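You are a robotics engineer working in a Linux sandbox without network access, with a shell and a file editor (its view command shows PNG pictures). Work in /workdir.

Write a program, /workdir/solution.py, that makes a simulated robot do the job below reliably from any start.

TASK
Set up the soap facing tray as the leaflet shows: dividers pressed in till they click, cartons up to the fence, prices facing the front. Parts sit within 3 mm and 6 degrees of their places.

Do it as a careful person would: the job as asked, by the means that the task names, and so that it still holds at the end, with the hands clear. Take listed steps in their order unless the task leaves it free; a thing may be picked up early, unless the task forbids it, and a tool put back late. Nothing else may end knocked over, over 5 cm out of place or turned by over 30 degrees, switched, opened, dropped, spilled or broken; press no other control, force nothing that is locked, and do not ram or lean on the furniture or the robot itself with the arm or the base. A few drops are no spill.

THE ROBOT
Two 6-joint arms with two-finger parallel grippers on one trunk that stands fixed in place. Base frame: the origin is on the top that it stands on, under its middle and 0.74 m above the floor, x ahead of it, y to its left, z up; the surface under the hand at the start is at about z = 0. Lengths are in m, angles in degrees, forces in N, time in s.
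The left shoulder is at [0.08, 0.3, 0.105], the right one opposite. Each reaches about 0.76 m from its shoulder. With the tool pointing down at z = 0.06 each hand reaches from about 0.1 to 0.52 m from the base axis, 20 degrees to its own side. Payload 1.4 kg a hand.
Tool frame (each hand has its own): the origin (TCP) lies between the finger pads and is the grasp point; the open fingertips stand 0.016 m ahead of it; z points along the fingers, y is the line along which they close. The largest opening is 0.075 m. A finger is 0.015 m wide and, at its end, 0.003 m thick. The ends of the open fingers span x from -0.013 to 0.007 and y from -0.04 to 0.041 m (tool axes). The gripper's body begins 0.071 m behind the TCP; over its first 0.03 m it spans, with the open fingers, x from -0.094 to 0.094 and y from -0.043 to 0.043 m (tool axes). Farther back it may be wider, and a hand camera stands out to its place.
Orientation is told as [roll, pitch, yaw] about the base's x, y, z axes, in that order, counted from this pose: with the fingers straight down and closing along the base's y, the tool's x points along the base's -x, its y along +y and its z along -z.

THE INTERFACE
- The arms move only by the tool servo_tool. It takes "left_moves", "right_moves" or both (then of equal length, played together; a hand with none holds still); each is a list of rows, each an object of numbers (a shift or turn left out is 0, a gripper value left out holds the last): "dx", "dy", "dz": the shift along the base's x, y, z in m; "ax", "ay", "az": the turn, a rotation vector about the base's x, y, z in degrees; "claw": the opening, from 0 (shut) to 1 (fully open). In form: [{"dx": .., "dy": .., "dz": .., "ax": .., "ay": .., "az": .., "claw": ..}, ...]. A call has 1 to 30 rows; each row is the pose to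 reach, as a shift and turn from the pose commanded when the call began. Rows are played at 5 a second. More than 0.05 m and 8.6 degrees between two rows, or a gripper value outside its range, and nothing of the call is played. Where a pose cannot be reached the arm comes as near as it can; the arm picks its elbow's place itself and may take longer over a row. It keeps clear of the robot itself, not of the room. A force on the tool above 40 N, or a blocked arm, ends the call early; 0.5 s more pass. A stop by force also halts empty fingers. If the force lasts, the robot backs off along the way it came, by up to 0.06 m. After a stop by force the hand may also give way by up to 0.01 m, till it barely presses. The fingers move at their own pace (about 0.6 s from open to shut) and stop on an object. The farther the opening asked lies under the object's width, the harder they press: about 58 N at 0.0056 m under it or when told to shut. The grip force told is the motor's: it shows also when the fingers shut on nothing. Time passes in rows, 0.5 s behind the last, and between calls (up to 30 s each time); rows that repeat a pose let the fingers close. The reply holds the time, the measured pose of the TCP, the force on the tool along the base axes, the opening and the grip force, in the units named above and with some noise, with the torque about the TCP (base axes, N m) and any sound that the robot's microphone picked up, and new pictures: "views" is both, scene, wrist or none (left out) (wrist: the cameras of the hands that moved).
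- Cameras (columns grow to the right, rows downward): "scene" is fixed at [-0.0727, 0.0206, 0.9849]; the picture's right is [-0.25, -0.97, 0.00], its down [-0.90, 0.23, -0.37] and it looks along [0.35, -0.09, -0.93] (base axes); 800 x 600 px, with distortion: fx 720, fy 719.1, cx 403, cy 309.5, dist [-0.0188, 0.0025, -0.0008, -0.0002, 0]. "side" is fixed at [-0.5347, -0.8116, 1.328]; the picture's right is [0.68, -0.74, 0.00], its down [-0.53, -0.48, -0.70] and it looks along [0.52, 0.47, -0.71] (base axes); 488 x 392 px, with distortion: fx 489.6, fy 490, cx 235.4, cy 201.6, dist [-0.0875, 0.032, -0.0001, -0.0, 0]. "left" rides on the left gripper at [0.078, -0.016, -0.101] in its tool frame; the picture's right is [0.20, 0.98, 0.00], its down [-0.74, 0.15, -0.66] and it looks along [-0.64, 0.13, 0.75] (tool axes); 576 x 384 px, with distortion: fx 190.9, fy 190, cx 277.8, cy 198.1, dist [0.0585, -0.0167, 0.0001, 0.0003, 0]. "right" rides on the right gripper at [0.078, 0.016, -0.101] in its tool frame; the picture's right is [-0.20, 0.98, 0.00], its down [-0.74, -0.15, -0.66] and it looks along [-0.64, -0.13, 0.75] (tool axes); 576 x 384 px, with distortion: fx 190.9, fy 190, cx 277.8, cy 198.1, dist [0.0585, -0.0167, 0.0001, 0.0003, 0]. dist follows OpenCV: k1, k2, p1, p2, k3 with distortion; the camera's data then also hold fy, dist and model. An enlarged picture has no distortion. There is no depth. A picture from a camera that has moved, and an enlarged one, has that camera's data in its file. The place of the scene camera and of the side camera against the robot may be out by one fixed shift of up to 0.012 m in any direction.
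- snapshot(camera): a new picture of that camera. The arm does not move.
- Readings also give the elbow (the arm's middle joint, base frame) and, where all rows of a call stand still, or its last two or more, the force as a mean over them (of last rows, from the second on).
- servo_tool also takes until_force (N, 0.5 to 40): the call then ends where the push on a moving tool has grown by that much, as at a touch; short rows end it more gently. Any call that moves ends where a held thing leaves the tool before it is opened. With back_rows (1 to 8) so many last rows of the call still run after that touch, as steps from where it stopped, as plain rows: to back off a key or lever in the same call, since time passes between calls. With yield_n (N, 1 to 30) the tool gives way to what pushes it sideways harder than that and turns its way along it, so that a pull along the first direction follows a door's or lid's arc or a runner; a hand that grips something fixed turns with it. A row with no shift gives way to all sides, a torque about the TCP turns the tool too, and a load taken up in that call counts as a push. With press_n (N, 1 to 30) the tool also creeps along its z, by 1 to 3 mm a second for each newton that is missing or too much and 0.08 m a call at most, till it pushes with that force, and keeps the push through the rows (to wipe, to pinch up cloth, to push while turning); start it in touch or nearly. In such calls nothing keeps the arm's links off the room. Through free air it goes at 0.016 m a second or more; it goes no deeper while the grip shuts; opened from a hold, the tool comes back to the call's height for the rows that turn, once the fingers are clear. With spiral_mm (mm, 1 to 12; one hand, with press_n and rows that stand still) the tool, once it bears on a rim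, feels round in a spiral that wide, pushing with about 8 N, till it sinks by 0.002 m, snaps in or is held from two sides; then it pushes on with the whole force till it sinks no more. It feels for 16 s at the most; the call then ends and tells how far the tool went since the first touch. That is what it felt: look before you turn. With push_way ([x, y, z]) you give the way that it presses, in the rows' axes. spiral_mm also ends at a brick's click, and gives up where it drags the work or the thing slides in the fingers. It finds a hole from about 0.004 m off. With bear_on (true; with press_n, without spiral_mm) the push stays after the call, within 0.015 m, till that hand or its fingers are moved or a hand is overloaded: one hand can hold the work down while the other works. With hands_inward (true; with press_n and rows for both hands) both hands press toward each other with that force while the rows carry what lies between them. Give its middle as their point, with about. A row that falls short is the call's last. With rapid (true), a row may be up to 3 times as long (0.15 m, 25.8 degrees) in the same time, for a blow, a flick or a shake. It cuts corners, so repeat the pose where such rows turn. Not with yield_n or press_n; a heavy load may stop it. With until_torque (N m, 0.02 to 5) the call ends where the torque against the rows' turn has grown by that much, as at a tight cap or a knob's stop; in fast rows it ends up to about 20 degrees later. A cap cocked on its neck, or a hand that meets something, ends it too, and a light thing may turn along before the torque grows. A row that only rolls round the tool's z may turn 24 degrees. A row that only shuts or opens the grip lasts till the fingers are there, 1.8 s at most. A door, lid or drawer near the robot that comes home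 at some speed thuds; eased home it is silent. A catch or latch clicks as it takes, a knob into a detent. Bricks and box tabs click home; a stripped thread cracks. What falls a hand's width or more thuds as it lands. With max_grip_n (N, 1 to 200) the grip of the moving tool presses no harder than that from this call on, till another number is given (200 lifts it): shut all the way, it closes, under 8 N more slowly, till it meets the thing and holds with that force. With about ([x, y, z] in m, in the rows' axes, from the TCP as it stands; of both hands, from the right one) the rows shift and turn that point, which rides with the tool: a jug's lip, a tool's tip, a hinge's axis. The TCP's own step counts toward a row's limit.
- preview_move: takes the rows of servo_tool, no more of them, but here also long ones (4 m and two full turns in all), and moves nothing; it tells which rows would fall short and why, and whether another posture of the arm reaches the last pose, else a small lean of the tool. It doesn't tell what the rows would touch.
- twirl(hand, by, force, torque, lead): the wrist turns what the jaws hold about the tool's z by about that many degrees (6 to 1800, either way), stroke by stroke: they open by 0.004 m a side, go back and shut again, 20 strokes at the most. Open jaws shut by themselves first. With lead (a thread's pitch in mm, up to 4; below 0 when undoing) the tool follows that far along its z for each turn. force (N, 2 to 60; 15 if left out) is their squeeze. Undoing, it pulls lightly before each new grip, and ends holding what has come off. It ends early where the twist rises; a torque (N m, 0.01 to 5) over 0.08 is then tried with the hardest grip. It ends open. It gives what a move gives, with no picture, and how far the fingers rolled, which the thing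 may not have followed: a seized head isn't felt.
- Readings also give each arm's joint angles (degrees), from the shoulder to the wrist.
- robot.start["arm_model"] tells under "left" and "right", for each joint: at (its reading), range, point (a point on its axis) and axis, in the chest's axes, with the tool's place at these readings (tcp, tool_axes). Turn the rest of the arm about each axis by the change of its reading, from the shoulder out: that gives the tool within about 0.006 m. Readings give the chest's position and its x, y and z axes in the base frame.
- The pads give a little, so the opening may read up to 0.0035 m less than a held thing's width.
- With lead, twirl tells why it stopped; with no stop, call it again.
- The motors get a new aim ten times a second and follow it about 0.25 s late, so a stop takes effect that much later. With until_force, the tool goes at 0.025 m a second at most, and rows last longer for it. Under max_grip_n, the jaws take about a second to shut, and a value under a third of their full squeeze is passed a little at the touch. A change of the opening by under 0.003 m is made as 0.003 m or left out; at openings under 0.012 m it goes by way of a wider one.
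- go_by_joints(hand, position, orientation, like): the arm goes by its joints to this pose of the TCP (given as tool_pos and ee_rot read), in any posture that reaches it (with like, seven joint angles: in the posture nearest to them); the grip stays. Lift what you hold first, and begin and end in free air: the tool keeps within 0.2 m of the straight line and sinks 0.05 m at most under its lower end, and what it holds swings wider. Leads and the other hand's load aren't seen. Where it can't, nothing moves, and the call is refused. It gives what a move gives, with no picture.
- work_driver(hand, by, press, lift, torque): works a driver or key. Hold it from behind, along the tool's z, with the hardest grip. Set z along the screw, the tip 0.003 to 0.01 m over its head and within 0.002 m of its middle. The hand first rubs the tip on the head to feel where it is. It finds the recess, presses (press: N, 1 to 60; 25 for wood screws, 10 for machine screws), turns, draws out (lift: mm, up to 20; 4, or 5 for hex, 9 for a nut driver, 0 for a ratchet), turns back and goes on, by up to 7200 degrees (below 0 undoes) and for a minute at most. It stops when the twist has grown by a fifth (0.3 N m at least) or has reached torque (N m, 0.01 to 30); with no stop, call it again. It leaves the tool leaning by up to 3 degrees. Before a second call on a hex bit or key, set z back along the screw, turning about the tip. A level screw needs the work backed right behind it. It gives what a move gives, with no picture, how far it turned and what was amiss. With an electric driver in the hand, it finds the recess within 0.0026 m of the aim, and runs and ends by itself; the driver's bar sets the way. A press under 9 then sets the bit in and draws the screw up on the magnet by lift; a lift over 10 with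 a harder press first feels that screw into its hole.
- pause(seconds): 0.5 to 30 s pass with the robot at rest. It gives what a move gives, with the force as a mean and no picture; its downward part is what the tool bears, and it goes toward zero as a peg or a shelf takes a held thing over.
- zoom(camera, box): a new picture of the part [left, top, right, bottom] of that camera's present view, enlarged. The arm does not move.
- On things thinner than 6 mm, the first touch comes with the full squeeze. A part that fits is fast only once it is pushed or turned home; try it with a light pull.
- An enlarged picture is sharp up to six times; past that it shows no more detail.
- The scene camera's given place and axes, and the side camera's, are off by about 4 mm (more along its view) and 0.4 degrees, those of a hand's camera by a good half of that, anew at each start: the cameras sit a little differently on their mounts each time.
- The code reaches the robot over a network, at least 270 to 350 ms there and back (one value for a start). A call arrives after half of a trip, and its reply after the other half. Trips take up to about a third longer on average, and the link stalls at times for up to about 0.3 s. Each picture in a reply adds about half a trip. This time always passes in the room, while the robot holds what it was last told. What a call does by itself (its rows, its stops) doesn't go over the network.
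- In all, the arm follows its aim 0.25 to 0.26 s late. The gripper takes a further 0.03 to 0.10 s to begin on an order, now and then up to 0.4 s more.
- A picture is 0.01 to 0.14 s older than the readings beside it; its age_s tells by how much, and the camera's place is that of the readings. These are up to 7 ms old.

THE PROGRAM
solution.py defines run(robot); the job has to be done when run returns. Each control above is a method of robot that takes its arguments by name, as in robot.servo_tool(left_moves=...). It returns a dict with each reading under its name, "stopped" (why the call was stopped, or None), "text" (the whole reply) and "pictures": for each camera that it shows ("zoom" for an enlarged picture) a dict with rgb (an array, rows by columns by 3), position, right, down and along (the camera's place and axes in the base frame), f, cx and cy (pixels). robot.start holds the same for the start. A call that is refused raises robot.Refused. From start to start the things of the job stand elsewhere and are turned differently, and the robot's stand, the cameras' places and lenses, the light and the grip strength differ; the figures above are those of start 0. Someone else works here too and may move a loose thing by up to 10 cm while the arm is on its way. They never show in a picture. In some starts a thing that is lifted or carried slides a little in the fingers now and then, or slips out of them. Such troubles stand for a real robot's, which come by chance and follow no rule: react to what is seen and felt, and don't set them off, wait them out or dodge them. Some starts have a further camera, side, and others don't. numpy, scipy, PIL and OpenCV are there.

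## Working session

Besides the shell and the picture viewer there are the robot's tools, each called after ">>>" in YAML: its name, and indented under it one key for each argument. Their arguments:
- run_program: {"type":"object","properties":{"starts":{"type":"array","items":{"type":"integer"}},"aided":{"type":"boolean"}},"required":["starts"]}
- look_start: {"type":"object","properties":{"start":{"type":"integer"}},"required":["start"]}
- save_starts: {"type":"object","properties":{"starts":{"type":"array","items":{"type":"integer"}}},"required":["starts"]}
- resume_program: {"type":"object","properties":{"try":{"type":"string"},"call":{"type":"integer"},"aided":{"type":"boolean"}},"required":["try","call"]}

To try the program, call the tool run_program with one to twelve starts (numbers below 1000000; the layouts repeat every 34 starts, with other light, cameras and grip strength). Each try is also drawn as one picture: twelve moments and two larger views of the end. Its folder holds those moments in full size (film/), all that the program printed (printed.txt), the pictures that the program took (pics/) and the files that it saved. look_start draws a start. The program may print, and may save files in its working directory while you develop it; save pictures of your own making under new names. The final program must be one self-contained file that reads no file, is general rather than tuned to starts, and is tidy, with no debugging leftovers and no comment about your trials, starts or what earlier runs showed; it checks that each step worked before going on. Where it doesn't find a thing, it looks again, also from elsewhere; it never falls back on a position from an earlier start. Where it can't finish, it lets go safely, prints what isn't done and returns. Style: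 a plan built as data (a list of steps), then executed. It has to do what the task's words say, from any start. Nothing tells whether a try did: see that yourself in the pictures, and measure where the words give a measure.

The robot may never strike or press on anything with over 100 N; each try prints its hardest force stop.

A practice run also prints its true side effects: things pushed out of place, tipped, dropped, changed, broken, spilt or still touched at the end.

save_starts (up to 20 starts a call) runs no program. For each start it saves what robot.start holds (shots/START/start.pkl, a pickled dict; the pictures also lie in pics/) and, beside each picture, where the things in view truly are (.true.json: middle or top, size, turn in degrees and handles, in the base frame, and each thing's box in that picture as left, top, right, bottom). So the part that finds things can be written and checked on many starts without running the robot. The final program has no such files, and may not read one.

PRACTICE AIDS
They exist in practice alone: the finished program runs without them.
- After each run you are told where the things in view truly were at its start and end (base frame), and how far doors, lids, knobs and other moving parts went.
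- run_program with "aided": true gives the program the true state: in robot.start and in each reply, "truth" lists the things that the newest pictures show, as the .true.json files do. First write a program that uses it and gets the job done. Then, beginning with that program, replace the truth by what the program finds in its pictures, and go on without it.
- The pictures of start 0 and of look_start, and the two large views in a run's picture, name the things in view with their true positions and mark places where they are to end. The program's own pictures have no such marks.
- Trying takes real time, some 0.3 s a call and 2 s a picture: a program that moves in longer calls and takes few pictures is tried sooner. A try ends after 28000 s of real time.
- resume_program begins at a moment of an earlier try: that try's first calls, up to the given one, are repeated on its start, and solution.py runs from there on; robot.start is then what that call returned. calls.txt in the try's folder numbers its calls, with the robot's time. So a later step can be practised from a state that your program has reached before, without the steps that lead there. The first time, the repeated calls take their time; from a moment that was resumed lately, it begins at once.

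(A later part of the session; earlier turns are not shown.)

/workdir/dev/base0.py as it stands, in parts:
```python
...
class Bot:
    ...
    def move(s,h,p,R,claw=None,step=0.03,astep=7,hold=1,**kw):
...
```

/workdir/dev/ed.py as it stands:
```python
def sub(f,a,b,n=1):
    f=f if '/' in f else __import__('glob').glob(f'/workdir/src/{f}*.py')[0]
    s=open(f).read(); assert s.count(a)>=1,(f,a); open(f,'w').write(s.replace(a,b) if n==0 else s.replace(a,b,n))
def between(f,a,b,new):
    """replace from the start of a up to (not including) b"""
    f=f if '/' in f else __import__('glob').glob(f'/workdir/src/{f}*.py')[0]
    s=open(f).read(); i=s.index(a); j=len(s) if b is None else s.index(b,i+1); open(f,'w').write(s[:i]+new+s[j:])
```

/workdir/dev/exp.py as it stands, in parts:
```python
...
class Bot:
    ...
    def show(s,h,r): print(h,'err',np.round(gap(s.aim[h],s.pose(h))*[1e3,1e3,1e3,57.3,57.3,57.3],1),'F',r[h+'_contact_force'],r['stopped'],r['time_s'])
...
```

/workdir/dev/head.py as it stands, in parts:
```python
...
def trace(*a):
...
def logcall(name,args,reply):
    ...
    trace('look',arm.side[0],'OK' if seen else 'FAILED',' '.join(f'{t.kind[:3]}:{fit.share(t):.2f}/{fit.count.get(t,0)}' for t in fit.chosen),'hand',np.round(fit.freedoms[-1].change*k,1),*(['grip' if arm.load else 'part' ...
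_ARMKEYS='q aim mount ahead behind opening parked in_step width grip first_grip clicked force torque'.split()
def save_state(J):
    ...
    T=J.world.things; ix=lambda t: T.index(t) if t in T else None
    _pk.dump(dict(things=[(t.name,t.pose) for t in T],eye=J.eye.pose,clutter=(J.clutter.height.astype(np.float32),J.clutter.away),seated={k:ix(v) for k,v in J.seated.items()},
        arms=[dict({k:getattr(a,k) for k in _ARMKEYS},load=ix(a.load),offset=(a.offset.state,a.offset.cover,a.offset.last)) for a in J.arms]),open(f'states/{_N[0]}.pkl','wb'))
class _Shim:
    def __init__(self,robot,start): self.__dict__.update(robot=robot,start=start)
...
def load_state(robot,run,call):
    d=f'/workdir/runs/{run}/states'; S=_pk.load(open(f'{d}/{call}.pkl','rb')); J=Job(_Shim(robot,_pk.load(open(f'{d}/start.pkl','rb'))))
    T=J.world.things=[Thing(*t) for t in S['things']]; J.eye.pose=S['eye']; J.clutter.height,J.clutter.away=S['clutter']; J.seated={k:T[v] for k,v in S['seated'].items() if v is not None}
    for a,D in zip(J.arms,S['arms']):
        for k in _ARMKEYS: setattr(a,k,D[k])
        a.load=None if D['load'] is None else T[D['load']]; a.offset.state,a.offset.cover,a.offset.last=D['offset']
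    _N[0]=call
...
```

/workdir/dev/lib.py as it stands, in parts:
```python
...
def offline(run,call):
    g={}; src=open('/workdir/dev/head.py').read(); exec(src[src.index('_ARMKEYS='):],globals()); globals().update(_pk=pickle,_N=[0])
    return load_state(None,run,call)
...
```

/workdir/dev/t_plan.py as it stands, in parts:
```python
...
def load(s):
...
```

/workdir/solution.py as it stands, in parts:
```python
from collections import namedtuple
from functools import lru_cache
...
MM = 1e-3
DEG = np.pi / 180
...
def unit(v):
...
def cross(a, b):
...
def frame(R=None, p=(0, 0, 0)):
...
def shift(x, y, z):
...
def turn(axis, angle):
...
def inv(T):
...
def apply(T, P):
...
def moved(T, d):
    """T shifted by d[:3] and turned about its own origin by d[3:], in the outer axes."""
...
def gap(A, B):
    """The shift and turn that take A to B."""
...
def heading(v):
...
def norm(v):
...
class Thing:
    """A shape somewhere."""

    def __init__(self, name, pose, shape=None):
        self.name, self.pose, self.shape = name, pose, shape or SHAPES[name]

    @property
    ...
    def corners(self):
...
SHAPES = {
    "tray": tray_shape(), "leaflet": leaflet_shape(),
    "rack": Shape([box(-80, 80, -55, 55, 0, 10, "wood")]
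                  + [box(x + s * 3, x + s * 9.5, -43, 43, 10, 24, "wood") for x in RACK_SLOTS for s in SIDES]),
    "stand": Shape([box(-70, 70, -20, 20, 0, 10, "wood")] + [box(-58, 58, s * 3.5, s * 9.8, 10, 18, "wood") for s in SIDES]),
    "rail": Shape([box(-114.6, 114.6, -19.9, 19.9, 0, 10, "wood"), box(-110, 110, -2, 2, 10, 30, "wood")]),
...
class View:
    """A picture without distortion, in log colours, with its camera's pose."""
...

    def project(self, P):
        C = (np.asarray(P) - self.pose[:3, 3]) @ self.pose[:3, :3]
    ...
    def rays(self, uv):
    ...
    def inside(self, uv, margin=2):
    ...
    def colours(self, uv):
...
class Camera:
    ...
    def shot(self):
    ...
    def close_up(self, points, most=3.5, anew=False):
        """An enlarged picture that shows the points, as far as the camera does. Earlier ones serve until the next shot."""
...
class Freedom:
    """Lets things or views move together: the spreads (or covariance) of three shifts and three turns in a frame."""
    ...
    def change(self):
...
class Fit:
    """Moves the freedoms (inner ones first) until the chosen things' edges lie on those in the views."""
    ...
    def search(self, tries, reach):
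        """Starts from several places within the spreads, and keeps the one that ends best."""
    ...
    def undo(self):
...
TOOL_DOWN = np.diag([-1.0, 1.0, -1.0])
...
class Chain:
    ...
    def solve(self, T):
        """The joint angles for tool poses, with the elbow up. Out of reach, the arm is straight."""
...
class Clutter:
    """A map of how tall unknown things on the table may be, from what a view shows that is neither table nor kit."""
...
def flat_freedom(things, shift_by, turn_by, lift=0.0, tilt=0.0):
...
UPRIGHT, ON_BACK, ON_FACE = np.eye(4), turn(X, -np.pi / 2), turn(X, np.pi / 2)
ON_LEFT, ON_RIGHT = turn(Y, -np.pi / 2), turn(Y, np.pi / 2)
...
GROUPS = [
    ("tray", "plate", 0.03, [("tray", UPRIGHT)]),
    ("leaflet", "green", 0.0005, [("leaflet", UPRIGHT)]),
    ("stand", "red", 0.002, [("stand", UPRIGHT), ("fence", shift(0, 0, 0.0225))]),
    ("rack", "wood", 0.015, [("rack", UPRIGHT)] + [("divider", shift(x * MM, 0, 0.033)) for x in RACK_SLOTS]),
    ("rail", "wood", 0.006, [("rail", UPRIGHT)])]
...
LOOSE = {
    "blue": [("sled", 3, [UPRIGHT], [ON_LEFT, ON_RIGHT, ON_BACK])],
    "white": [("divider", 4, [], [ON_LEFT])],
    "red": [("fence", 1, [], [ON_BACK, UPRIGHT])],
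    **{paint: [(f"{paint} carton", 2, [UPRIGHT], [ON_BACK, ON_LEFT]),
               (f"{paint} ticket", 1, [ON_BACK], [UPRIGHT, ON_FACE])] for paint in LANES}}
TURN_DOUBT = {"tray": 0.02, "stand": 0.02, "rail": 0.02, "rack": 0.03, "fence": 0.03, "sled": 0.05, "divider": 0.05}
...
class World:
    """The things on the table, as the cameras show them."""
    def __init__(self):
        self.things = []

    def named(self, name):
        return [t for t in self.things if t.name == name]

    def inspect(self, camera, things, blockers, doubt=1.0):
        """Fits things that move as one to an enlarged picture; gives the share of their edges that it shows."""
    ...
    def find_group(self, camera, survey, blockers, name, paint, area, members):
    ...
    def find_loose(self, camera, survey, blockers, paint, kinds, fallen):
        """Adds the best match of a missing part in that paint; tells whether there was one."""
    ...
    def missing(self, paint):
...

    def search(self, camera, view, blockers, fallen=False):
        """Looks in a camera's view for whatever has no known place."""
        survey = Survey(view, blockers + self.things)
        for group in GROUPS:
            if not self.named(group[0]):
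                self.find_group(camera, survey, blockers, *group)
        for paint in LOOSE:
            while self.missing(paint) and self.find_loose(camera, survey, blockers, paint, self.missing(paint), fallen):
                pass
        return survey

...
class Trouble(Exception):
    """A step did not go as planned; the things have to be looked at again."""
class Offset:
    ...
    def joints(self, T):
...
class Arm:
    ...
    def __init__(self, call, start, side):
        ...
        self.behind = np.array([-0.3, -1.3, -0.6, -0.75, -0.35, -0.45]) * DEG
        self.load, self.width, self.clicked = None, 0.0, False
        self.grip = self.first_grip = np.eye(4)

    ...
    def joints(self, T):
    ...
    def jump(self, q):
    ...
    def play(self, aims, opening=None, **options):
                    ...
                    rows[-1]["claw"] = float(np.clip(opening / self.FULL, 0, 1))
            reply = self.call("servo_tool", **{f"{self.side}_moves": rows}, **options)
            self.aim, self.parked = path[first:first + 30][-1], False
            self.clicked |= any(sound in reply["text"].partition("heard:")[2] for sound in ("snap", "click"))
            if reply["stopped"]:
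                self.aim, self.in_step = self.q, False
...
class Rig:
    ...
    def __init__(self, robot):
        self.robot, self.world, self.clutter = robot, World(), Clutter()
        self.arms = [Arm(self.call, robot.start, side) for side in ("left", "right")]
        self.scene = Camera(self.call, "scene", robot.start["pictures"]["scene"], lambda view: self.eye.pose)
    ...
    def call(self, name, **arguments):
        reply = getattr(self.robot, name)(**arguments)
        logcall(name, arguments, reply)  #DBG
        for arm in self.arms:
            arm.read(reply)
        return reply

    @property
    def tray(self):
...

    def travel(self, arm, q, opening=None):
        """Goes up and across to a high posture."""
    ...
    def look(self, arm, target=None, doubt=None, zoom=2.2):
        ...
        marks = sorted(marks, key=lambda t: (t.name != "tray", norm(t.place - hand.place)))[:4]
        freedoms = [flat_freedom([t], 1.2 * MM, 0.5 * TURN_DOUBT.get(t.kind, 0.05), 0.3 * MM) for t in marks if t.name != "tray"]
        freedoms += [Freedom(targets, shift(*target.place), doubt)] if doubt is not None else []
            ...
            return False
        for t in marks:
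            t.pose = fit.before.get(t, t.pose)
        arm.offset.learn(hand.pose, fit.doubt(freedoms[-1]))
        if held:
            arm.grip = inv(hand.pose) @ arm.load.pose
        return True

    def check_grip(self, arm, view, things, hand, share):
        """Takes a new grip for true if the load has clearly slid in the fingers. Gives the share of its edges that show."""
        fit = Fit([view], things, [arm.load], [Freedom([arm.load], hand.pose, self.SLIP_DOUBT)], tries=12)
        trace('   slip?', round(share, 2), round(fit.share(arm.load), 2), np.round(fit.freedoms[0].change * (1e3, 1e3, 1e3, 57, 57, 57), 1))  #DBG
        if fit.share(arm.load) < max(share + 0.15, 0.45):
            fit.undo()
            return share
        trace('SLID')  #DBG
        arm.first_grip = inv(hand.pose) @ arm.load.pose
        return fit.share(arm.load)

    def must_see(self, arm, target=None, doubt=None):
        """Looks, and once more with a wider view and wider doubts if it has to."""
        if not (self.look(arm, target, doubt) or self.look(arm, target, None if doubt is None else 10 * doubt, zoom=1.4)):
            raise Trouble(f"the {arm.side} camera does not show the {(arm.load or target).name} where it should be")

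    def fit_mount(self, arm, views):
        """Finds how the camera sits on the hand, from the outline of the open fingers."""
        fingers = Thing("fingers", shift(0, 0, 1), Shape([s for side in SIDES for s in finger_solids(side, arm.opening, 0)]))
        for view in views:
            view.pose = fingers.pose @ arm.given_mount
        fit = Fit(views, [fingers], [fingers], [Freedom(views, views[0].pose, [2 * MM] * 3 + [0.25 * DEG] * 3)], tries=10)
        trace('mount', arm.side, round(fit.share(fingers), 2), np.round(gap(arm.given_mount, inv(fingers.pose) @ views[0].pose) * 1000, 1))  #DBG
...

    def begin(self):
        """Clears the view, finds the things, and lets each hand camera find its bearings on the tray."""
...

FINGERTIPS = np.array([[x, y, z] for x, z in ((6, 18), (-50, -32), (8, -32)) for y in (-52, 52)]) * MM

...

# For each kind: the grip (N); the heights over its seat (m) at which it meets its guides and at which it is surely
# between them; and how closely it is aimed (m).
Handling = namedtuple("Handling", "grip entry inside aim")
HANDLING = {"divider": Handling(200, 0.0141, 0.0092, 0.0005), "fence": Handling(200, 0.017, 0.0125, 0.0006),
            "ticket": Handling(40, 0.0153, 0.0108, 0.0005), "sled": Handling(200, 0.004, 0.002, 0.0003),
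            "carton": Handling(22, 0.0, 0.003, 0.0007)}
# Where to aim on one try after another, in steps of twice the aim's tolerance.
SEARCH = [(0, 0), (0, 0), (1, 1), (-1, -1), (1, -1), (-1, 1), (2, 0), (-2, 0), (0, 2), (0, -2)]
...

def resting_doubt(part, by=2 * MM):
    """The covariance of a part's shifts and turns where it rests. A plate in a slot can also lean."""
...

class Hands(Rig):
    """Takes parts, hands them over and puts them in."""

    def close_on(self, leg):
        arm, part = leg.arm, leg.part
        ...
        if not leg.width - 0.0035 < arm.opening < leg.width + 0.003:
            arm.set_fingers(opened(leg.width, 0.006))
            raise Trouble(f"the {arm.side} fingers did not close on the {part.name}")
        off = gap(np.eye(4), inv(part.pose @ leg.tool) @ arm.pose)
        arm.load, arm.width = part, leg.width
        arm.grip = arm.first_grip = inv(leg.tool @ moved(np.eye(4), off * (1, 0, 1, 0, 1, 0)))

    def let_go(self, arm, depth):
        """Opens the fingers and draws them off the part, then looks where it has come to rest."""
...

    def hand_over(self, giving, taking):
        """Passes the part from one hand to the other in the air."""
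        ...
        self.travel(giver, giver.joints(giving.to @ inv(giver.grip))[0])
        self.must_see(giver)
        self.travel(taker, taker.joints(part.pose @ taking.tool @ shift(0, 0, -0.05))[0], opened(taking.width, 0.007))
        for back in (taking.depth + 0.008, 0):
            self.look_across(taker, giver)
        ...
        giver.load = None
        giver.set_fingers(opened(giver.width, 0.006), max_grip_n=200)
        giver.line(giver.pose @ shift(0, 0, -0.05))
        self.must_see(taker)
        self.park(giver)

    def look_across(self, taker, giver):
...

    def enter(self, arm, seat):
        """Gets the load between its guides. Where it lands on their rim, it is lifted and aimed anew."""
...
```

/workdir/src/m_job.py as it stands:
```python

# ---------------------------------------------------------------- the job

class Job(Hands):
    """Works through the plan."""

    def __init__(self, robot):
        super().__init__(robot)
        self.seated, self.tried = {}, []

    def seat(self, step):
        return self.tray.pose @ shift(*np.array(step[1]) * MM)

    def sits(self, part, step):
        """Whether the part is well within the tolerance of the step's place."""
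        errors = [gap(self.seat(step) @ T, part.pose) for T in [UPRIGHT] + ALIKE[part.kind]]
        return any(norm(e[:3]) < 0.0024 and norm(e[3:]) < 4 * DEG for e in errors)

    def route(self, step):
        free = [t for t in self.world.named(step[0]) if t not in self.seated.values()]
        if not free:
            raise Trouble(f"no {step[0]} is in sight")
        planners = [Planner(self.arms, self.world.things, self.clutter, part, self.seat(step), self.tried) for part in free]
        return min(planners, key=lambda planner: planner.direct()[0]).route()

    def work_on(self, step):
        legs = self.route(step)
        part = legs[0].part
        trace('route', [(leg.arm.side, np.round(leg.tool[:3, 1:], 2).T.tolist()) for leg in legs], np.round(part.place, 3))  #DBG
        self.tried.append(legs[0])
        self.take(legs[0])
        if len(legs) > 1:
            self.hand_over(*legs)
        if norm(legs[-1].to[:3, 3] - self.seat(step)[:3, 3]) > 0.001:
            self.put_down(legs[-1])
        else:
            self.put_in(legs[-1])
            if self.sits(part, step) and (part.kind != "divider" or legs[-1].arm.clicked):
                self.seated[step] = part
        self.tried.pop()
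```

View /workdir/v/a.png

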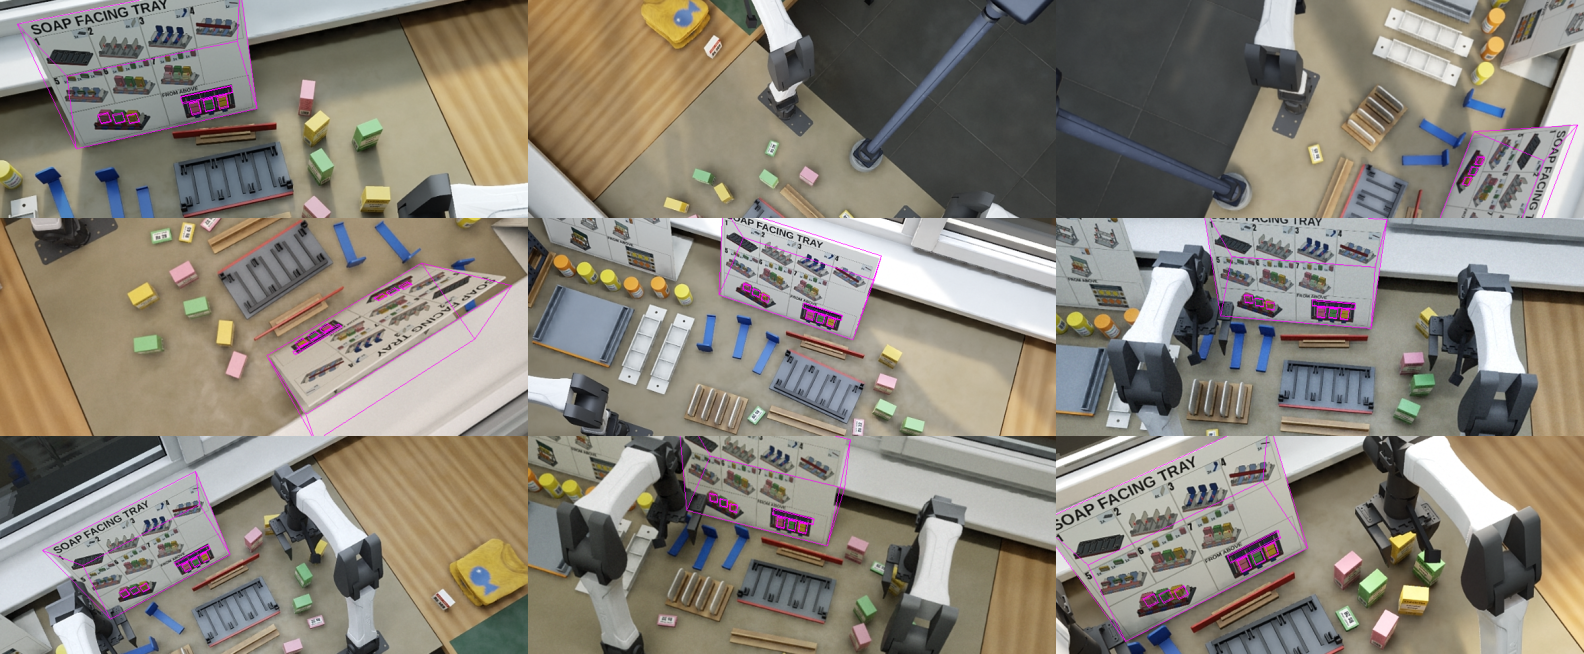

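```bash
cd /workdir && export OMP_NUM_THREADS=1 && python - <<'E'
import sys; sys.path.insert(0,'dev')
from ed import *
# ---- things
sub('a_','''    """A shape somewhere."""

    def __init__(self, name, pose, shape=None):
        self.name, self.pose, self.shape = name, pose, shape or SHAPES[name]
''','''    """A shape somewhere, with the doubt about its place."""

    def __init__(self, name, pose, shape=None):
        self.name, self.pose, self.shape, self.doubt = name, pose, shape or SHAPES[name], 1.6 * MM
''')
# ---- arm
sub('g_','''        self.load, self.width, self.clicked = None, 0.0, False
''','''        self.load, self.leg, self.shut = None, None, False
''')
sub('g_','''            reply = self.call("servo_tool", **{f"{self.side}_moves": rows}, **options)
''','''            self.shut = self.shut if opening is None else opening == 0
            reply = self.call("servo_tool", **{f"{self.side}_moves": rows}, **options)
''')
sub('g_','''            self.clicked |= any(sound in reply["text"].partition("heard:")[2] for sound in ("snap", "click"))
''','')
# ---- world
sub('f_','''        self.things = []

    def named(self, name):
        return [t for t in self.things if t.name == name]
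''','''        self.things, self.groups, self.suspects = [], {group[0]: group for group in GROUPS}, set()

    def named(self, name):
        return [t for t in self.things if t.name == name]

    def riders(self, holder):
        """The parts that stand in a tray, rack or stand."""
        def stands_in(part):
            local = apply(inv(holder.pose), part.place)
            return (np.abs(local[:2]) < holder.shape.hi[:2]).all() and local[2] < 0.056

        return [t for t in self.things if holder.name in self.groups and t.name not in (*self.groups, "leaflet") and stands_in(t)]

    def forget(self, thing):
        """Gives up the place of a thing. A holder will be looked for with what stood in it."""
        lost = [thing] + self.riders(thing)
        if thing.name in self.groups:
            self.groups[thing.name] = *self.groups[thing.name][:3], [(t.name, inv(thing.pose) @ t.pose) for t in lost]
        self.things = [t for t in self.things if t not in lost]

    def review(self, camera, view, blockers, held):
        """Checks each thing against a view, closely where it seems to have moved, and forgets those that are gone."""
        for thing in sorted(self.things, key=lambda t: t.name not in self.groups):
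            if thing in self.things and thing not in held and thing.name != "leaflet":
                fit = Fit([view], self.things + blockers, [thing], [flat_freedom([thing], 0.0015, 0.015)], pitch=2.5)
                fit.undo()
                steady = fit.share(thing) > 0.45 and norm(fit.freedoms[0].change[:2]) < 0.003
                trace('   review', thing.name, round(fit.share(thing), 2), fit.count.get(thing, 0), np.round(fit.freedoms[0].change[:2] * 1000, 1)) if not fit.share(thing) > 0.6 or not steady else 0  #DBG
                if thing in self.suspects or (fit.count.get(thing, 0) >= 25 and not steady):
                    group = [thing] + self.riders(thing)
                    before = [t.pose for t in group]
                    share = self.inspect(camera, group, blockers)
                    trace('   inspect', thing.name, round(share, 2), np.round(gap(before[0], thing.pose) * 1000, 1))  #DBG
                    if share < 0.45:
                        for t, pose in zip(group, before):
                            t.pose = pose
                        if not (thing.kind == "divider" and thing.doubt < 0.5 * MM):
                            self.forget(thing)
        self.suspects = set()

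    def is_complete(self):
        return all(self.named(name) for name in (*self.groups, "leaflet")) and not any(self.missing(paint) for paint in LOOSE)
''')
sub('f_','''        for group in GROUPS:
            if not self.named(group[0]):
                self.find_group(camera, survey, blockers, *group)
        for paint in LOOSE:
            while self.missing(paint) and self.find_loose(camera, survey, blockers, paint, self.missing(paint), fallen):
                pass
''','''        for group in self.groups.values():
            if not self.named(group[0]):
                self.find_group(camera, survey, blockers, *group)
        for any_way, paint in product((False, True), LOOSE):
            while self.missing(paint) and self.find_loose(camera, survey, blockers, paint, self.missing(paint), any_way):
                pass
''')
sub('f_','def search(self, camera, view, blockers, fallen=False):','def search(self, camera, view, blockers):')
# ---- view from above
sub('c_','''    def project(self, P):''','''    def from_above(self):
        """What the camera would show of this view if it looked straight down."""
        above = View({"rgb": np.zeros((720, 720, 3), np.uint8), "f": 170, "cx": 360, "cy": 360,
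                      "right": -Y, "down": -X, "along": -Z, "position": self.pose[:3, 3]})
        uv, ahead = self.project(self.pose[:3, 3] + above.rays(np.indices((720, 720))[::-1].transpose(1, 2, 0)))
        above.soft = np.maximum(self.colours(uv), 1) * (self.inside(uv) & (ahead > 0))[..., None]
        above.rgb = above.soft.astype(np.uint8)
        return above

    def project(self, P):''')
# ---- rig
sub('k_','''        self.robot, self.world, self.clutter = robot, World(), Clutter()
''','''        self.robot, self.world, self.clutter, self.clicked = robot, World(), Clutter(), False
''')
sub('k_','''        reply = getattr(self.robot, name)(**arguments)
        logcall(name, arguments, reply)  #DBG
''','''        try:
            reply = getattr(self.robot, name)(**arguments)
        except self.robot.Refused as refusal:
            raise Trouble(f"{name} was refused: {refusal}") from refusal
        logcall(name, arguments, reply)  #DBG
        self.clicked |= any(sound in reply["text"].partition("heard:")[2] for sound in ("snap", "click"))
''')
sub('k_','''    def travel(self''','''    def back_off(self, arm):
        """Takes a hand straight out of a tight place: upwards or, if it is empty, along its fingers."""
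        mover, options = self.mover(arm), []
        for way in [Z] + [-arm.pose[:3, 2]] * (arm.load is None):
            poses = np.array([moved(arm.pose, way * d) for d in np.arange(0, 0.091, 0.01)])
            q, margin = arm.joints(poses)
            room = mover.room(q[:1 + np.cumprod(margin[1:] > -DEG).sum()])
            last = min([*np.flatnonzero(room > 0.008), len(room) - 1])
            options.append((room[:last + 1].min() + min(room[last], 0.008) + 0.001 * way[2], last, poses[last]))
        _, last, pose = max(options, key=lambda option: option[0])
        if last:
            arm.line(pose, free=False)

    def travel(self''')
sub('k_','''flat_freedom([t], 1.2 * MM, 0.5 * TURN_DOUBT.get(t.kind, 0.05), 0.3 * MM) for t in marks''','''flat_freedom([t], t.doubt, t.doubt / norm(t.shape.hi[:2]), 0.3 * MM) for t in marks''')
sub('k_','''        for t in marks:
            t.pose = fit.before.get(t, t.pose)
''','''        for t in marks:
            t.pose = fit.before.get(t, t.pose)
        if doubt is not None:
            target.doubt = 0.8 * MM
''')
between('k_','    def check_grip(','    def fit_mount(','''    def check_grip(self, arm, view, things, hand, share):
        """Takes a new grip for true if the load has clearly slid in the fingers. Gives the share of its edges that show."""
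        for wider in (1, 3):
            fit = Fit([view], things, [arm.load], [Freedom([arm.load], hand.pose, wider * self.SLIP_DOUBT)], tries=12 * wider)
            trace('   slip?', round(share, 2), round(fit.share(arm.load), 2), np.round(fit.freedoms[0].change * (1e3, 1e3, 1e3, 57, 57, 57), 1))  #DBG
            if fit.share(arm.load) > max(share + 0.15, 0.5) and wider * norm(fit.freedoms[0].value) > 0.4:
                trace('SLID')  #DBG
                arm.first_grip = inv(hand.pose) @ arm.load.pose
                return fit.share(arm.load)
            fit.undo()
            if share > 0.5:
                break
        return share

    def must_see(self, arm, target=None, doubt=None):
        """Looks, and once more with a wider view and wider doubts if it has to."""
        if not (self.look(arm, target, doubt) or self.look(arm, target, None if doubt is None else 10 * doubt, zoom=1.4)):
            self.world.suspects.add(target)
            names = " and the ".join(t.name for t in (arm.load, target) if t)
            raise Trouble(f"the {arm.side} camera does not show the {names} as expected")

''')
between('k_','    def begin(self):','FINGERTIPS = ','''    def survey(self):
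        """With the arms out of the way: checks the things' places, and searches for those that have none."""
        view, bodies = self.scene.shot(), self.bodies()
        self.world.review(self.scene, view, bodies, [arm.load for arm in self.arms])
        if not self.world.is_complete():
            self.clutter = Clutter(self.world.search(self.scene, view, bodies))

    def lookout(self, arm, place, lean, roll):
        """Brings the hand high over a place, or as near to it as it can come."""
        out = (place - arm.chain.points[0]) * (1, 1, 0)
        place = place - unit(out) * max(0, norm(out) - 0.4)
        T = shift(*place) @ turn(Z, heading(out)) @ turn(Y, -lean * DEG) @ turn(Z, roll * DEG) @ frame(TOOL_DOWN)
        self.travel(arm, arm.joints(T)[0], None if arm.load else Arm.FULL)

    def look_for(self, name, count=1):
        """Goes round the table with the hand cameras until so many things of this name have been found."""
        for (x, y, roll), arm in product(LOOKOUTS, self.arms):
            if len(self.world.named(name)) < count:
                self.park(self.other(arm))
                self.lookout(arm, np.array([x, y * arm.sign, 0.2]), 18, roll * arm.sign)
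                known = list(self.world.things)
                self.world.search(arm.camera, arm.camera.shot().from_above(), self.bodies())
                for thing in set(self.world.things) - set(known):
                    thing.doubt = 5 * MM
        if len(self.world.named(name)) < count:
            raise Trouble(f"the {name} is nowhere in sight")

    def begin(self):
        """Clears the view, finds the things, and lets each hand camera find its bearings on the tray."""
        for arm in self.arms:
            arm.jump(arm.chain.solve(moved(arm.pose, (-0.04, 0, 0.09, 0, -25 * DEG, 0))))
            self.fit_mount(arm, [arm.camera.close_up(apply(arm.pose, FINGERTIPS), anew=True)])
            self.swing(arm, self.rest_posture(arm))
            arm.parked = True
        self.survey()
        self.look_for("tray")
        self.level()
        for arm in self.arms:
            self.park(self.other(arm))
            for ahead, aside, height, lean, roll in BEARINGS:
                self.lookout(arm, self.tray.place + (ahead, aside * arm.sign, height), lean, roll)
                self.look(arm, self.tray, zoom=1.3)


# Where a hand goes to search the table (x, y, roll), and to see the tray (its offsets from the tray, lean, roll).
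LOOKOUTS = [(0.35, 0.4, 0), (0.33, 0.15, 0), (0.33, 0.3, 90), (0.33, 0.3, -90), (0.22, 0.1, -100), (0.24, 0.42, 100)]
BEARINGS = [(-0.06, 0.03, 0.2, 25, 0), (-0.05, 0.07, 0.16, 20, 40), (-0.03, 0, 0.15, 25, -35)]
''')
# ---- skills
between('l_','# For each kind: the grip','# Where to aim','''# For each kind: the grip (N); the heights over its seat (m) at which it meets its guides and at which it is surely
# between them; how closely it is aimed (m); and along which of its own axes its seat does not hold it.
Handling = namedtuple("Handling", "grip entry inside aim loose")
HANDLING = {"divider": Handling(200, 0.0141, 0.0092, 0.0005, (0, 0, 0)), "fence": Handling(200, 0.017, 0.0125, 0.0006, (0, 0, 0)),
            "ticket": Handling(40, 0.0153, 0.0108, 0.0005, (1, 0, 0)), "sled": Handling(200, 0.004, 0.002, 0.0003, (0, 1, 0)),
            "carton": Handling(22, 0.0, 0.003, 0.0007, (1, 1, 0))}
''')
sub('l_','def resting_doubt(part, by=2 * MM):','def resting_doubt(part, by):')
sub('l_','''    """Takes parts, hands them over and puts them in."""

''','''    """Takes parts, hands them over and puts them in. Grasps stay in `tried` unless they have worked."""

    def __init__(self, robot):
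        super().__init__(robot)
        self.tried = []

''')
sub('l_','''            arm.set_fingers(opened(leg.width, 0.006))
            raise''','''            self.world.suspects.add(part)
            raise''')
sub('l_','arm.load, arm.width = part, leg.width','arm.load, arm.leg = part, leg')
between('l_','    def let_go(','    def hand_over(','''    def let_go(self, arm, seat):
        """Opens the fingers and draws them off the part, then looks where it has come to rest."""
        part = arm.load
        arm.relax()
        self.bodies()
        arm.load, part.pose = None, levelled(part.pose, seat)
        arm.set_fingers(opened(arm.leg.width, Planner.RELEASE), max_grip_n=200)
        arm.line(moved(arm.pose, Z * (arm.leg.depth + 0.014)), free=False)
        self.must_see(arm, part, resting_doubt(part, 1.2 * MM))

    def take(self, leg):
        """Grasps a part where it rests, and lifts it unless it is only to be shifted."""
        arm, part = leg.arm, leg.part
        hover = max(leg.rise_in, leg.depth + 0.01)
        self.tried.append((arm, part.kind, part.pose @ leg.tool))
        self.park(self.other(arm))
        self.come_over(arm, moved(part.pose @ leg.tool, Z * hover), opened(leg.width, leg.gap))
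        self.must_see(arm, part, resting_doubt(part, 1.3 * part.doubt))
        self.come_down(arm, moved(part.pose @ leg.tool, Z * hover))
        self.must_see(arm, part, resting_doubt(part, 1 * MM))
        tool = part.pose @ leg.tool
        arm.line(moved(tool, Z * (leg.depth + 0.004)))
        arm.trim(moved(tool, Z * (leg.depth + 0.004)), PINCH, np.tile((1, 1, 0.3), (len(PINCH), 1)), 0.0012)
        arm.line(tool, free=False)
        arm.trim(tool, PINCH, np.ones_like(PINCH), 0.0015, most=2, free=False)
        trace('at grasp', np.round(gap(arm.pose, tool) * 1000, 1))  #DBG
        if norm(gap(arm.pose, tool)[:3]) > 0.0045:
            raise Trouble(f"something keeps the {arm.side} fingers from the {part.name}")
        self.close_on(leg)
        if not leg.in_place:
            arm.line(moved(arm.pose, Z * leg.rise_in), free=False)
        self.tried.pop()

''')
sub('l_','opened(giver.width, 0.006)','opened(giving.width, 0.006)')
sub('l_','''        self.must_see(giver)
''','''        self.must_see(giver)
        self.tried.append((taker, part.kind, taking.to @ taking.tool))
''')
sub('l_','''        self.must_see(taker)
        self.park(giver)
''','''        self.must_see(taker)
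        self.tried.pop()
''')
between('l_','    def enter(',None,'''    def enter(self, arm, seat, holder):
        """Gets the load between its guides. Where it lands on their rim, it is lifted and aimed anew."""
        rule = HANDLING[arm.load.kind]
        for count, aside in enumerate(SEARCH):
            mark = moved(seat @ shift(*np.multiply(aside, 2 * rule.aim), 0), Z * max(rule.entry - 0.001, 0))
            if not count:
                arm.line(arm.over(mark @ inv(arm.grip), 0.008))
            self.must_see(arm, holder)
            self.square(arm, arm.over(mark @ inv(arm.grip), 0.007), 0.0012)
            left = self.aim(arm, mark, rule.aim)
            arm.drop(self.height(arm, seat) - min(rule.inside, rule.entry) + 0.0035)
            trace('dropped', count, round(left * 1000, 2), np.round(gap(seat, arm.pose @ arm.grip) * 1000, 1), arm.force)  #DBG
            if self.height(arm, seat) > rule.entry + 0.007:
                break
            if self.height(arm, seat) > rule.inside:
                arm.push(7 if rule.entry > 0.01 else 3)
                arm.relax()
                trace('pushed', np.round(gap(seat, arm.pose @ arm.grip) * 1000, 1), arm.force)  #DBG
            if self.height(arm, seat) < rule.inside:
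                return
            arm.drop(self.height(arm, mark) - 0.007)
        raise Trouble(f"the {arm.load.name} does not go between its guides")

    def lower(self, arm, seat):
        """Takes the load down between deep guides until it rests."""
        if self.height(arm, seat) > 0.005:
            arm.line(arm.over(seat @ inv(arm.grip), 0.003), free=False)
        if any(HANDLING[arm.load.kind].loose):
            self.aim(arm, seat, 0.0008)
        arm.drop(self.height(arm, seat) + 0.0035)
        trace('down', np.round(gap(seat, arm.pose @ arm.grip) * 1000, 1), arm.force)  #DBG

    def rests_well(self, arm, seat):
        """Looks at the load while it rests. Its height is known then, so the picture tells best how it is held."""
        part = arm.load
        self.bodies()
        arm.load, part.pose = None, moved(part.pose, Z * (apply(seat, part.shape.corners)[:, 2].min() - part.corners[:, 2].min()))
        try:
            self.must_see(arm, part, np.diag(np.square([1.5 * MM, 1.5 * MM, 0.3 * MM] + [0.6 * DEG] * 3)))
        finally:
            arm.load = part
        arm.grip = arm.first_grip = inv(arm.pose) @ part.pose
        trace('rests', np.round(gap(UPRIGHT, inv(seat) @ part.pose) * 1000, 1))  #DBG
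        return strays(part, seat) < 1.1 * MM

    def press(self, arm):
        """Pushes the load down harder and harder until it clicks, each time with less of the torque that was felt."""
        rest, lever, torque = arm.aim, arm.pose[:3, :3] @ arm.grip[:3, 3], np.zeros(3)
        for force in (16, 19, 21, 23, 25, 27):
            if not self.clicked:
                arm.push(force, torque - cross(lever, Z * force), rest)
                felt = (arm.torque - cross(lever, arm.force)) * (1, 1, 0)
                trace('press', force, np.round(torque, 2), arm.force, np.round(felt, 2), np.round(arm.pose[:3, 3] * 1000, 1))  #DBG
                torque = np.clip(torque + 0.7 * felt, -0.8, 0.8)

    def bring_over(self, leg):
        """Carries the load to just above its seat; gives that seat."""
        arm, holder, local = leg.arm, leg.holder, inv(leg.holder.pose) @ leg.to
        behind = shift(0, 0.004 if leg.part.kind == "carton" else 0, 0)
        high = shift(0, 0, leg.rise_out + 0.004) @ behind @ local
        self.park(self.other(arm))
        self.come_over(arm, holder.pose @ high @ inv(arm.grip))
        self.must_see(arm, holder, None if holder is self.tray else resting_doubt(holder, 1.5 * MM))
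        self.come_down(arm, holder.pose @ high @ inv(arm.grip))
        if leg.part.kind == "carton":
            self.square(arm, holder.pose @ high @ inv(arm.grip), 0.0012)
            arm.line(holder.pose @ shift(0, 0, 0.008) @ behind @ local @ inv(arm.grip))
        return holder.pose @ local

    def put_in(self, leg):
        """Brings the load down into its seat and lets go. A divider is pressed in if that is its last place."""
        arm, part, rule = leg.arm, leg.part, HANDLING[leg.part.kind]
        self.tried.append((arm, part.kind, leg.to @ leg.tool))
        seat = leg.to if leg.in_place else self.bring_over(leg)
        self.clicked = False
        for count in range(4 if any(rule.loose) else 1):
            if count or (leg.in_place and any(rule.loose)):
                arm.drop(-0.004)
            if rule.entry < 0.01 or not (count or leg.in_place):
                self.enter(arm, seat, leg.holder)
            if rule.entry > 0.01:
                self.lower(arm, seat)
            if not any(rule.loose) or self.rests_well(arm, seat):
                break
        to_press = part.kind == "divider" and leg.is_last
        if to_press:
            self.press(arm)
        if to_press and self.clicked:
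            self.world.fast.append(inv(self.tray.pose) @ seat)
        self.let_go(arm, seat)
        trace('RESULT', part.name, self.clicked, np.round(gap(UPRIGHT, inv(seat) @ part.pose) * 1000, 1))  #DBG
        if to_press and not self.clicked:
            raise Trouble("the divider has not clicked")
        self.tried.pop()

    def put_down(self, leg):
        """Sets the load down on a free spot of the table."""
        arm, hover = leg.arm, moved(leg.to, Z * leg.rise_out)
        self.tried.append((arm, leg.part.kind, leg.to @ leg.tool))
        self.come_over(arm, hover @ inv(arm.grip))
        self.look(arm)
        self.come_down(arm, hover @ inv(arm.grip))
        self.look(arm)
        arm.line(arm.over(leg.to @ inv(arm.grip), 0.005))
        arm.drop(self.height(arm, leg.to) + 0.004)
        self.let_go(arm, leg.to)
        self.tried.pop()

    def go(self, legs):
        """Moves a part along a route."""
        if not legs[0].arm.load:
            self.take(legs[0])
        if len(legs) > 1:
            self.hand_over(*legs)
        (self.put_in if legs[-1].holder else self.put_down)(legs[-1])

    def withdraw(self):
        """From wherever they are, and with what they still hold, takes both hands out of the way."""
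        for arm in sorted(self.arms, key=lambda arm: arm.load is not None):
            if not arm.in_step:
                arm.relax()
            if arm.load and arm.opening < 0.0015:
                print(f"The {arm.load.name} has slipped out of the {arm.side} hand.")
                self.world.forget(arm.load)
                arm.load = None
            if arm.shut and not arm.load:
                arm.set_fingers(opened(arm.opening, 0.005), max_grip_n=200)
            if not arm.parked:
                self.back_off(arm)
                self.park(arm)
''')
sub('l_','''class Hands(Rig):''','''def levelled(pose, seat):
    """The pose at the height of a seat and as level as it."""
    return moved(seat, gap(seat, pose) * (1, 1, 0, 0, 0, 1))


def strays(part, seat):
    """How far a part is off its seat in the ways that the seat leaves to it. A degree counts as half a millimetre."""
    d = gap(UPRIGHT, inv(seat) @ part.pose)
    return max(norm(d[:3] * HANDLING[part.kind].loose), abs(d[5]) / DEG * 0.5 * MM)


class Hands(Rig):''')
sub('f_','''self.things, self.groups, self.suspects = [], {group[0]: group for group in GROUPS}, set()
''','''self.things, self.groups, self.suspects = [], {group[0]: group for group in GROUPS}, set()
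        self.fast = []
''')
sub('f_','''    def forget(self, thing):''','''    def is_fast(self, thing):
        """Whether this is a divider in a socket that has clicked."""
        return thing.kind == "divider" and any(norm((tray.pose @ seat)[:3, 3] - thing.place) < 0.01 for tray in self.named("tray") for seat in self.fast)

    def forget(self, thing):''')
between('f_','''            if thing in self.things and thing not in held''','''        self.suspects = set()''','''            if thing in self.things and thing not in held and thing.name != "leaflet" and not self.is_fast(thing):
                fit = Fit([view], self.things + blockers, [thing], [flat_freedom([thing], 0.0015, 0.015)], pitch=2.5)
                fit.undo()
                steady = fit.share(thing) > 0.45 and norm(fit.freedoms[0].change[:2]) < 0.003
                trace('   review', thing.name, round(fit.share(thing), 2), fit.count.get(thing, 0), np.round(fit.freedoms[0].change[:2] * 1000, 1)) if not fit.share(thing) > 0.55 or not steady else 0  #DBG
                if thing in self.suspects or (fit.count.get(thing, 0) >= 25 and not steady):
                    group = {t: t.pose for t in [thing] + self.riders(thing)}
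                    share = self.inspect(camera, list(group), blockers)
                    trace('   inspect', thing.name, round(share, 2), np.round(gap(group[thing], thing.pose) * 1000, 1))  #DBG
                    if share < 0.45:
                        for t, pose in group.items():
                            t.pose = pose
                        trace('FORGET', thing.name)  #DBG
                        self.forget(thing)
''')
open('src/m_job.py','w').write('''
# ---------------------------------------------------------------- the job

class Job(Hands):
    """Works through a plan. Whether a step is done is judged anew from what the cameras show after every move."""

    TRIES, REFITS = 12, 3

    def __init__(self, robot):
        super().__init__(robot)
        self.steps, self.tries, self.refits = [], Counter(), Counter()

    def seat(self, step):
        return self.tray.pose @ shift(*np.array(step[1]) * MM)

    def occupant(self, step):
        """The part that stands at the step's place, well or badly."""
        near = [t for t in self.world.named(step[0]) if norm(t.place[:2] - self.seat(step)[:2, 3]) < 0.015]
        return near[0] if near else None

    def misfit(self, step):
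        """How far the step's part is off its place; infinite if it is not in its seat."""
        part = self.occupant(step) if self.world.named("tray") else None
        if part is None or any(arm.load is part for arm in self.arms):
            return np.inf
        if part.kind == "divider" and self.world.is_fast(part):
            return 0.0
        seats = [self.seat(step) @ T for T in [UPRIGHT] + ALIKE[part.kind]]
        off = min((strays(part, seat) for seat in seats if is_near(part.pose, seat)), default=np.inf)
        return max(off, 0.01) if part.kind == "divider" else off

    def is_done(self, step):
        return self.misfit(step) < 1.9 * MM

    def next_step(self):
        """The first step that is not done, leaving out those whose part is in its seat and cannot be bettered."""
        return next((step for step in self.steps if not self.is_done(step)
                     and (self.misfit(step) == np.inf or self.refits[step] < self.REFITS)), None)

    def route(self, step):
        """The legs that bring the step nearer to being done."""
        self.look_for("tray")
        placed = [self.occupant(other) for other in self.steps if other != step and self.misfit(other) < 0.01]
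        self.look_for(step[0], 1 + sum(part.name == step[0] for part in placed))
        loose = [t for t in self.world.things if t.kind in HOLDS and t not in placed]
        held = [arm.load for arm in self.arms if arm.load]
        parts = held or [t for t in loose if t.name == step[0] and self.occupant(step) in (None, t)]
        planners = [Planner(self.arms, self.world.things, self.clutter, self.tried, part, self.seat(step)) for part in parts]
        for planner in sorted(planners, key=lambda p: (p.direct[0], norm(p.part.place - self.seat(step)[:3, 3]))):
            price, legs = planner.route(loose) if planner.part.name == step[0] else planner.put_away()
            if legs:
                trace('route', round(price, 1), legs[0].part.name, np.round(legs[0].part.place, 3), [(leg.arm.side, np.round(leg.tool[:3, 1:], 2).T.tolist()) for leg in legs], 'last' if legs[-1].is_last else np.round(legs[-1].to[:3, 3], 3), 'in place' * legs[0].in_place)  #DBG
                return legs
        self.world.suspects.update(parts)
        raise Trouble(f"no hand can bring the {step[0]} to its place")

    def regroup(self):
        """Clears the view and looks at the table."""
        for _ in range(3):
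            try:
                self.withdraw()
                return self.survey()
            except Trouble as trouble:
                trace('TROUBLE', trouble)  #DBG
                print(f"While drawing back: {trouble}.")
        raise Trouble("the hands cannot get clear")

    def farthest_first(self, stage):
        """Of parts that are alike, the one with the longest way goes first: it has the choice, and empty slots to rest in."""
        parts = self.world.named(stage[0][0])
        if not parts or any(step[0] != stage[0][0] for step in stage):
            return stage
        return sorted(stage, key=lambda step: -sum(norm(t.place - self.seat(step)[:3, 3]) for t in parts))

    def work_through(self, plan):
        self.regroup()
        for stage in plan:
            self.steps += self.farthest_first(stage)
            while step := self.next_step():
                self.tries[step] += 1
                self.refits[step] += self.misfit(step) < np.inf
                trace('=====', step, self.tries[step], round(_tm.time() - _T0))  #DBG
                save_state(self)  #DBG
                if self.tries[step] > self.TRIES:
                    raise Trouble(f"the {step[0]} cannot be brought to its place")
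                try:
                    self.go(self.route(step))
                except Trouble as trouble:
                    trace('TROUBLE', trouble)  #DBG
                    print(f"At the {step[0]}: {trouble}.")
                self.regroup()

    def finish(self):
        """Sets down whatever is still held, and takes the hands clear."""
        for _ in range(3):
            try:
                self.withdraw()
                for part in [arm.load for arm in self.arms if arm.load]:
                    legs = Planner(self.arms, self.world.things, self.clutter, self.tried, part, part.pose).put_away()[1]
                    if legs:
                        self.go(legs)
                        self.withdraw()
                return
            except Trouble as trouble:
                print(f"While finishing: {trouble}.")


def run(robot):
    job = Job(robot)
    try:
        job.begin()
        job.work_through(PLAN)
    except Trouble as trouble:
        print(f"Giving up: {trouble}.")
    job.finish()
    for step in (step for stage in PLAN for step in stage if not job.is_done(step)):
        print(f"Not done: the {step[0]} at {step[1]} mm on the tray.")
''')
sub('a_','from collections import namedtuple','from collections import Counter, namedtuple')
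between('i_','''        if best[0] == np.inf and self.held:''',None,'''        return self.put_away() if best[0] == np.inf and self.held else best
''')
sub('i_','''    # -- from hand to hand
''','''    def put_away(self):
        """Frees the hand: sets its load down as it usually rests or, failing that, on a side that it can stand on."""
        route = self.aside(STABLE[self.part.kind])
        return route if route[1] else self.aside([UPRIGHT, ON_BACK, ON_FACE, ON_LEFT, ON_RIGHT, HALF_TURNS[1]])

    # -- from hand to hand
''')
sub('dev/head.py',"_ARMKEYS='q aim mount ahead behind opening parked in_step width grip first_grip clicked force torque'.split()","_ARMKEYS='q aim mount ahead behind opening parked in_step shut grip first_grip force torque'.split()")
between('dev/head.py',"    _pk.dump(dict(things=","class _Shim",'''    _pk.dump(dict(things=[(t.name,t.pose,t.doubt) for t in T],eye=J.eye.pose,clutter=(J.clutter.height.astype(np.float32),J.clutter.away),steps=J.steps,fast=J.world.fast,groups=J.world.groups,tried=[(J.arms.index(a),k,p) for a,k,p in J.tried],
        arms=[dict({k:getattr(a,k) for k in _ARMKEYS},load=ix(a.load),leg=a.leg and (a.leg.tool,a.leg.width,a.leg.depth),offset=(a.offset.state,a.offset.cover,a.offset.last)) for a in J.arms]),open(f'states/{_N[0]}.pkl','wb'))
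''')
between('dev/head.py',"    T=J.world.things=","    for a,D in",'''    T=J.world.things=[Thing(*t[:2]) for t in S['things']]; J.eye.pose=S['eye']; J.clutter.height,J.clutter.away=S['clutter']; J.steps=S['steps']; J.world.fast=S['fast']; J.world.groups=S['groups']; J.tried=[(J.arms[a],k,p) for a,k,p in S['tried']]
    for t,s in zip(T,S['things']): t.doubt=s[2]
''')
sub('dev/head.py',"a.offset.state,a.offset.cover,a.offset.last=D['offset']","a.offset.state,a.offset.cover,a.offset.last=D['offset']; a.leg=D['leg'] and Leg(a,a.load,*D['leg'])")
E
cat > build.sh <<'E'
#!/bin/bash
cd /workdir; cat src/*.py dev/head.py $@ > solution.py; python -m py_compile solution.py
E
cat > dev/sum.sh <<'E'
#!/bin/bash
# short account of runs: dev/sum.sh 015
cd /workdir/runs
for d in $1*; do echo "## $d  $(tail -1 $d/trace.txt | cut -d']' -f1)] steps $(grep -c ===== $d/trace.txt) drops $(grep -c dropped $d/trace.txt) press $(grep -c press $d/trace.txt) rests $(grep -c rests $d/trace.txt) $(grep ===== $d/trace.txt | tail -1 | awk '{print $NF}')s"
grep -E 'TROUBLE|SLID|FAILED|STOP|FORGET|inspect|in place|thud' $d/trace.txt | cut -c1-${2:-150} | head -${3:-14}; grep -E 'Not done|Giving|Error' $d/printed.txt | head -3; done
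E
chmod +x dev/sum.sh; ./build.sh && python -m pyflakes solution.py 2>/dev/null | head
```

```text
(no output)
```

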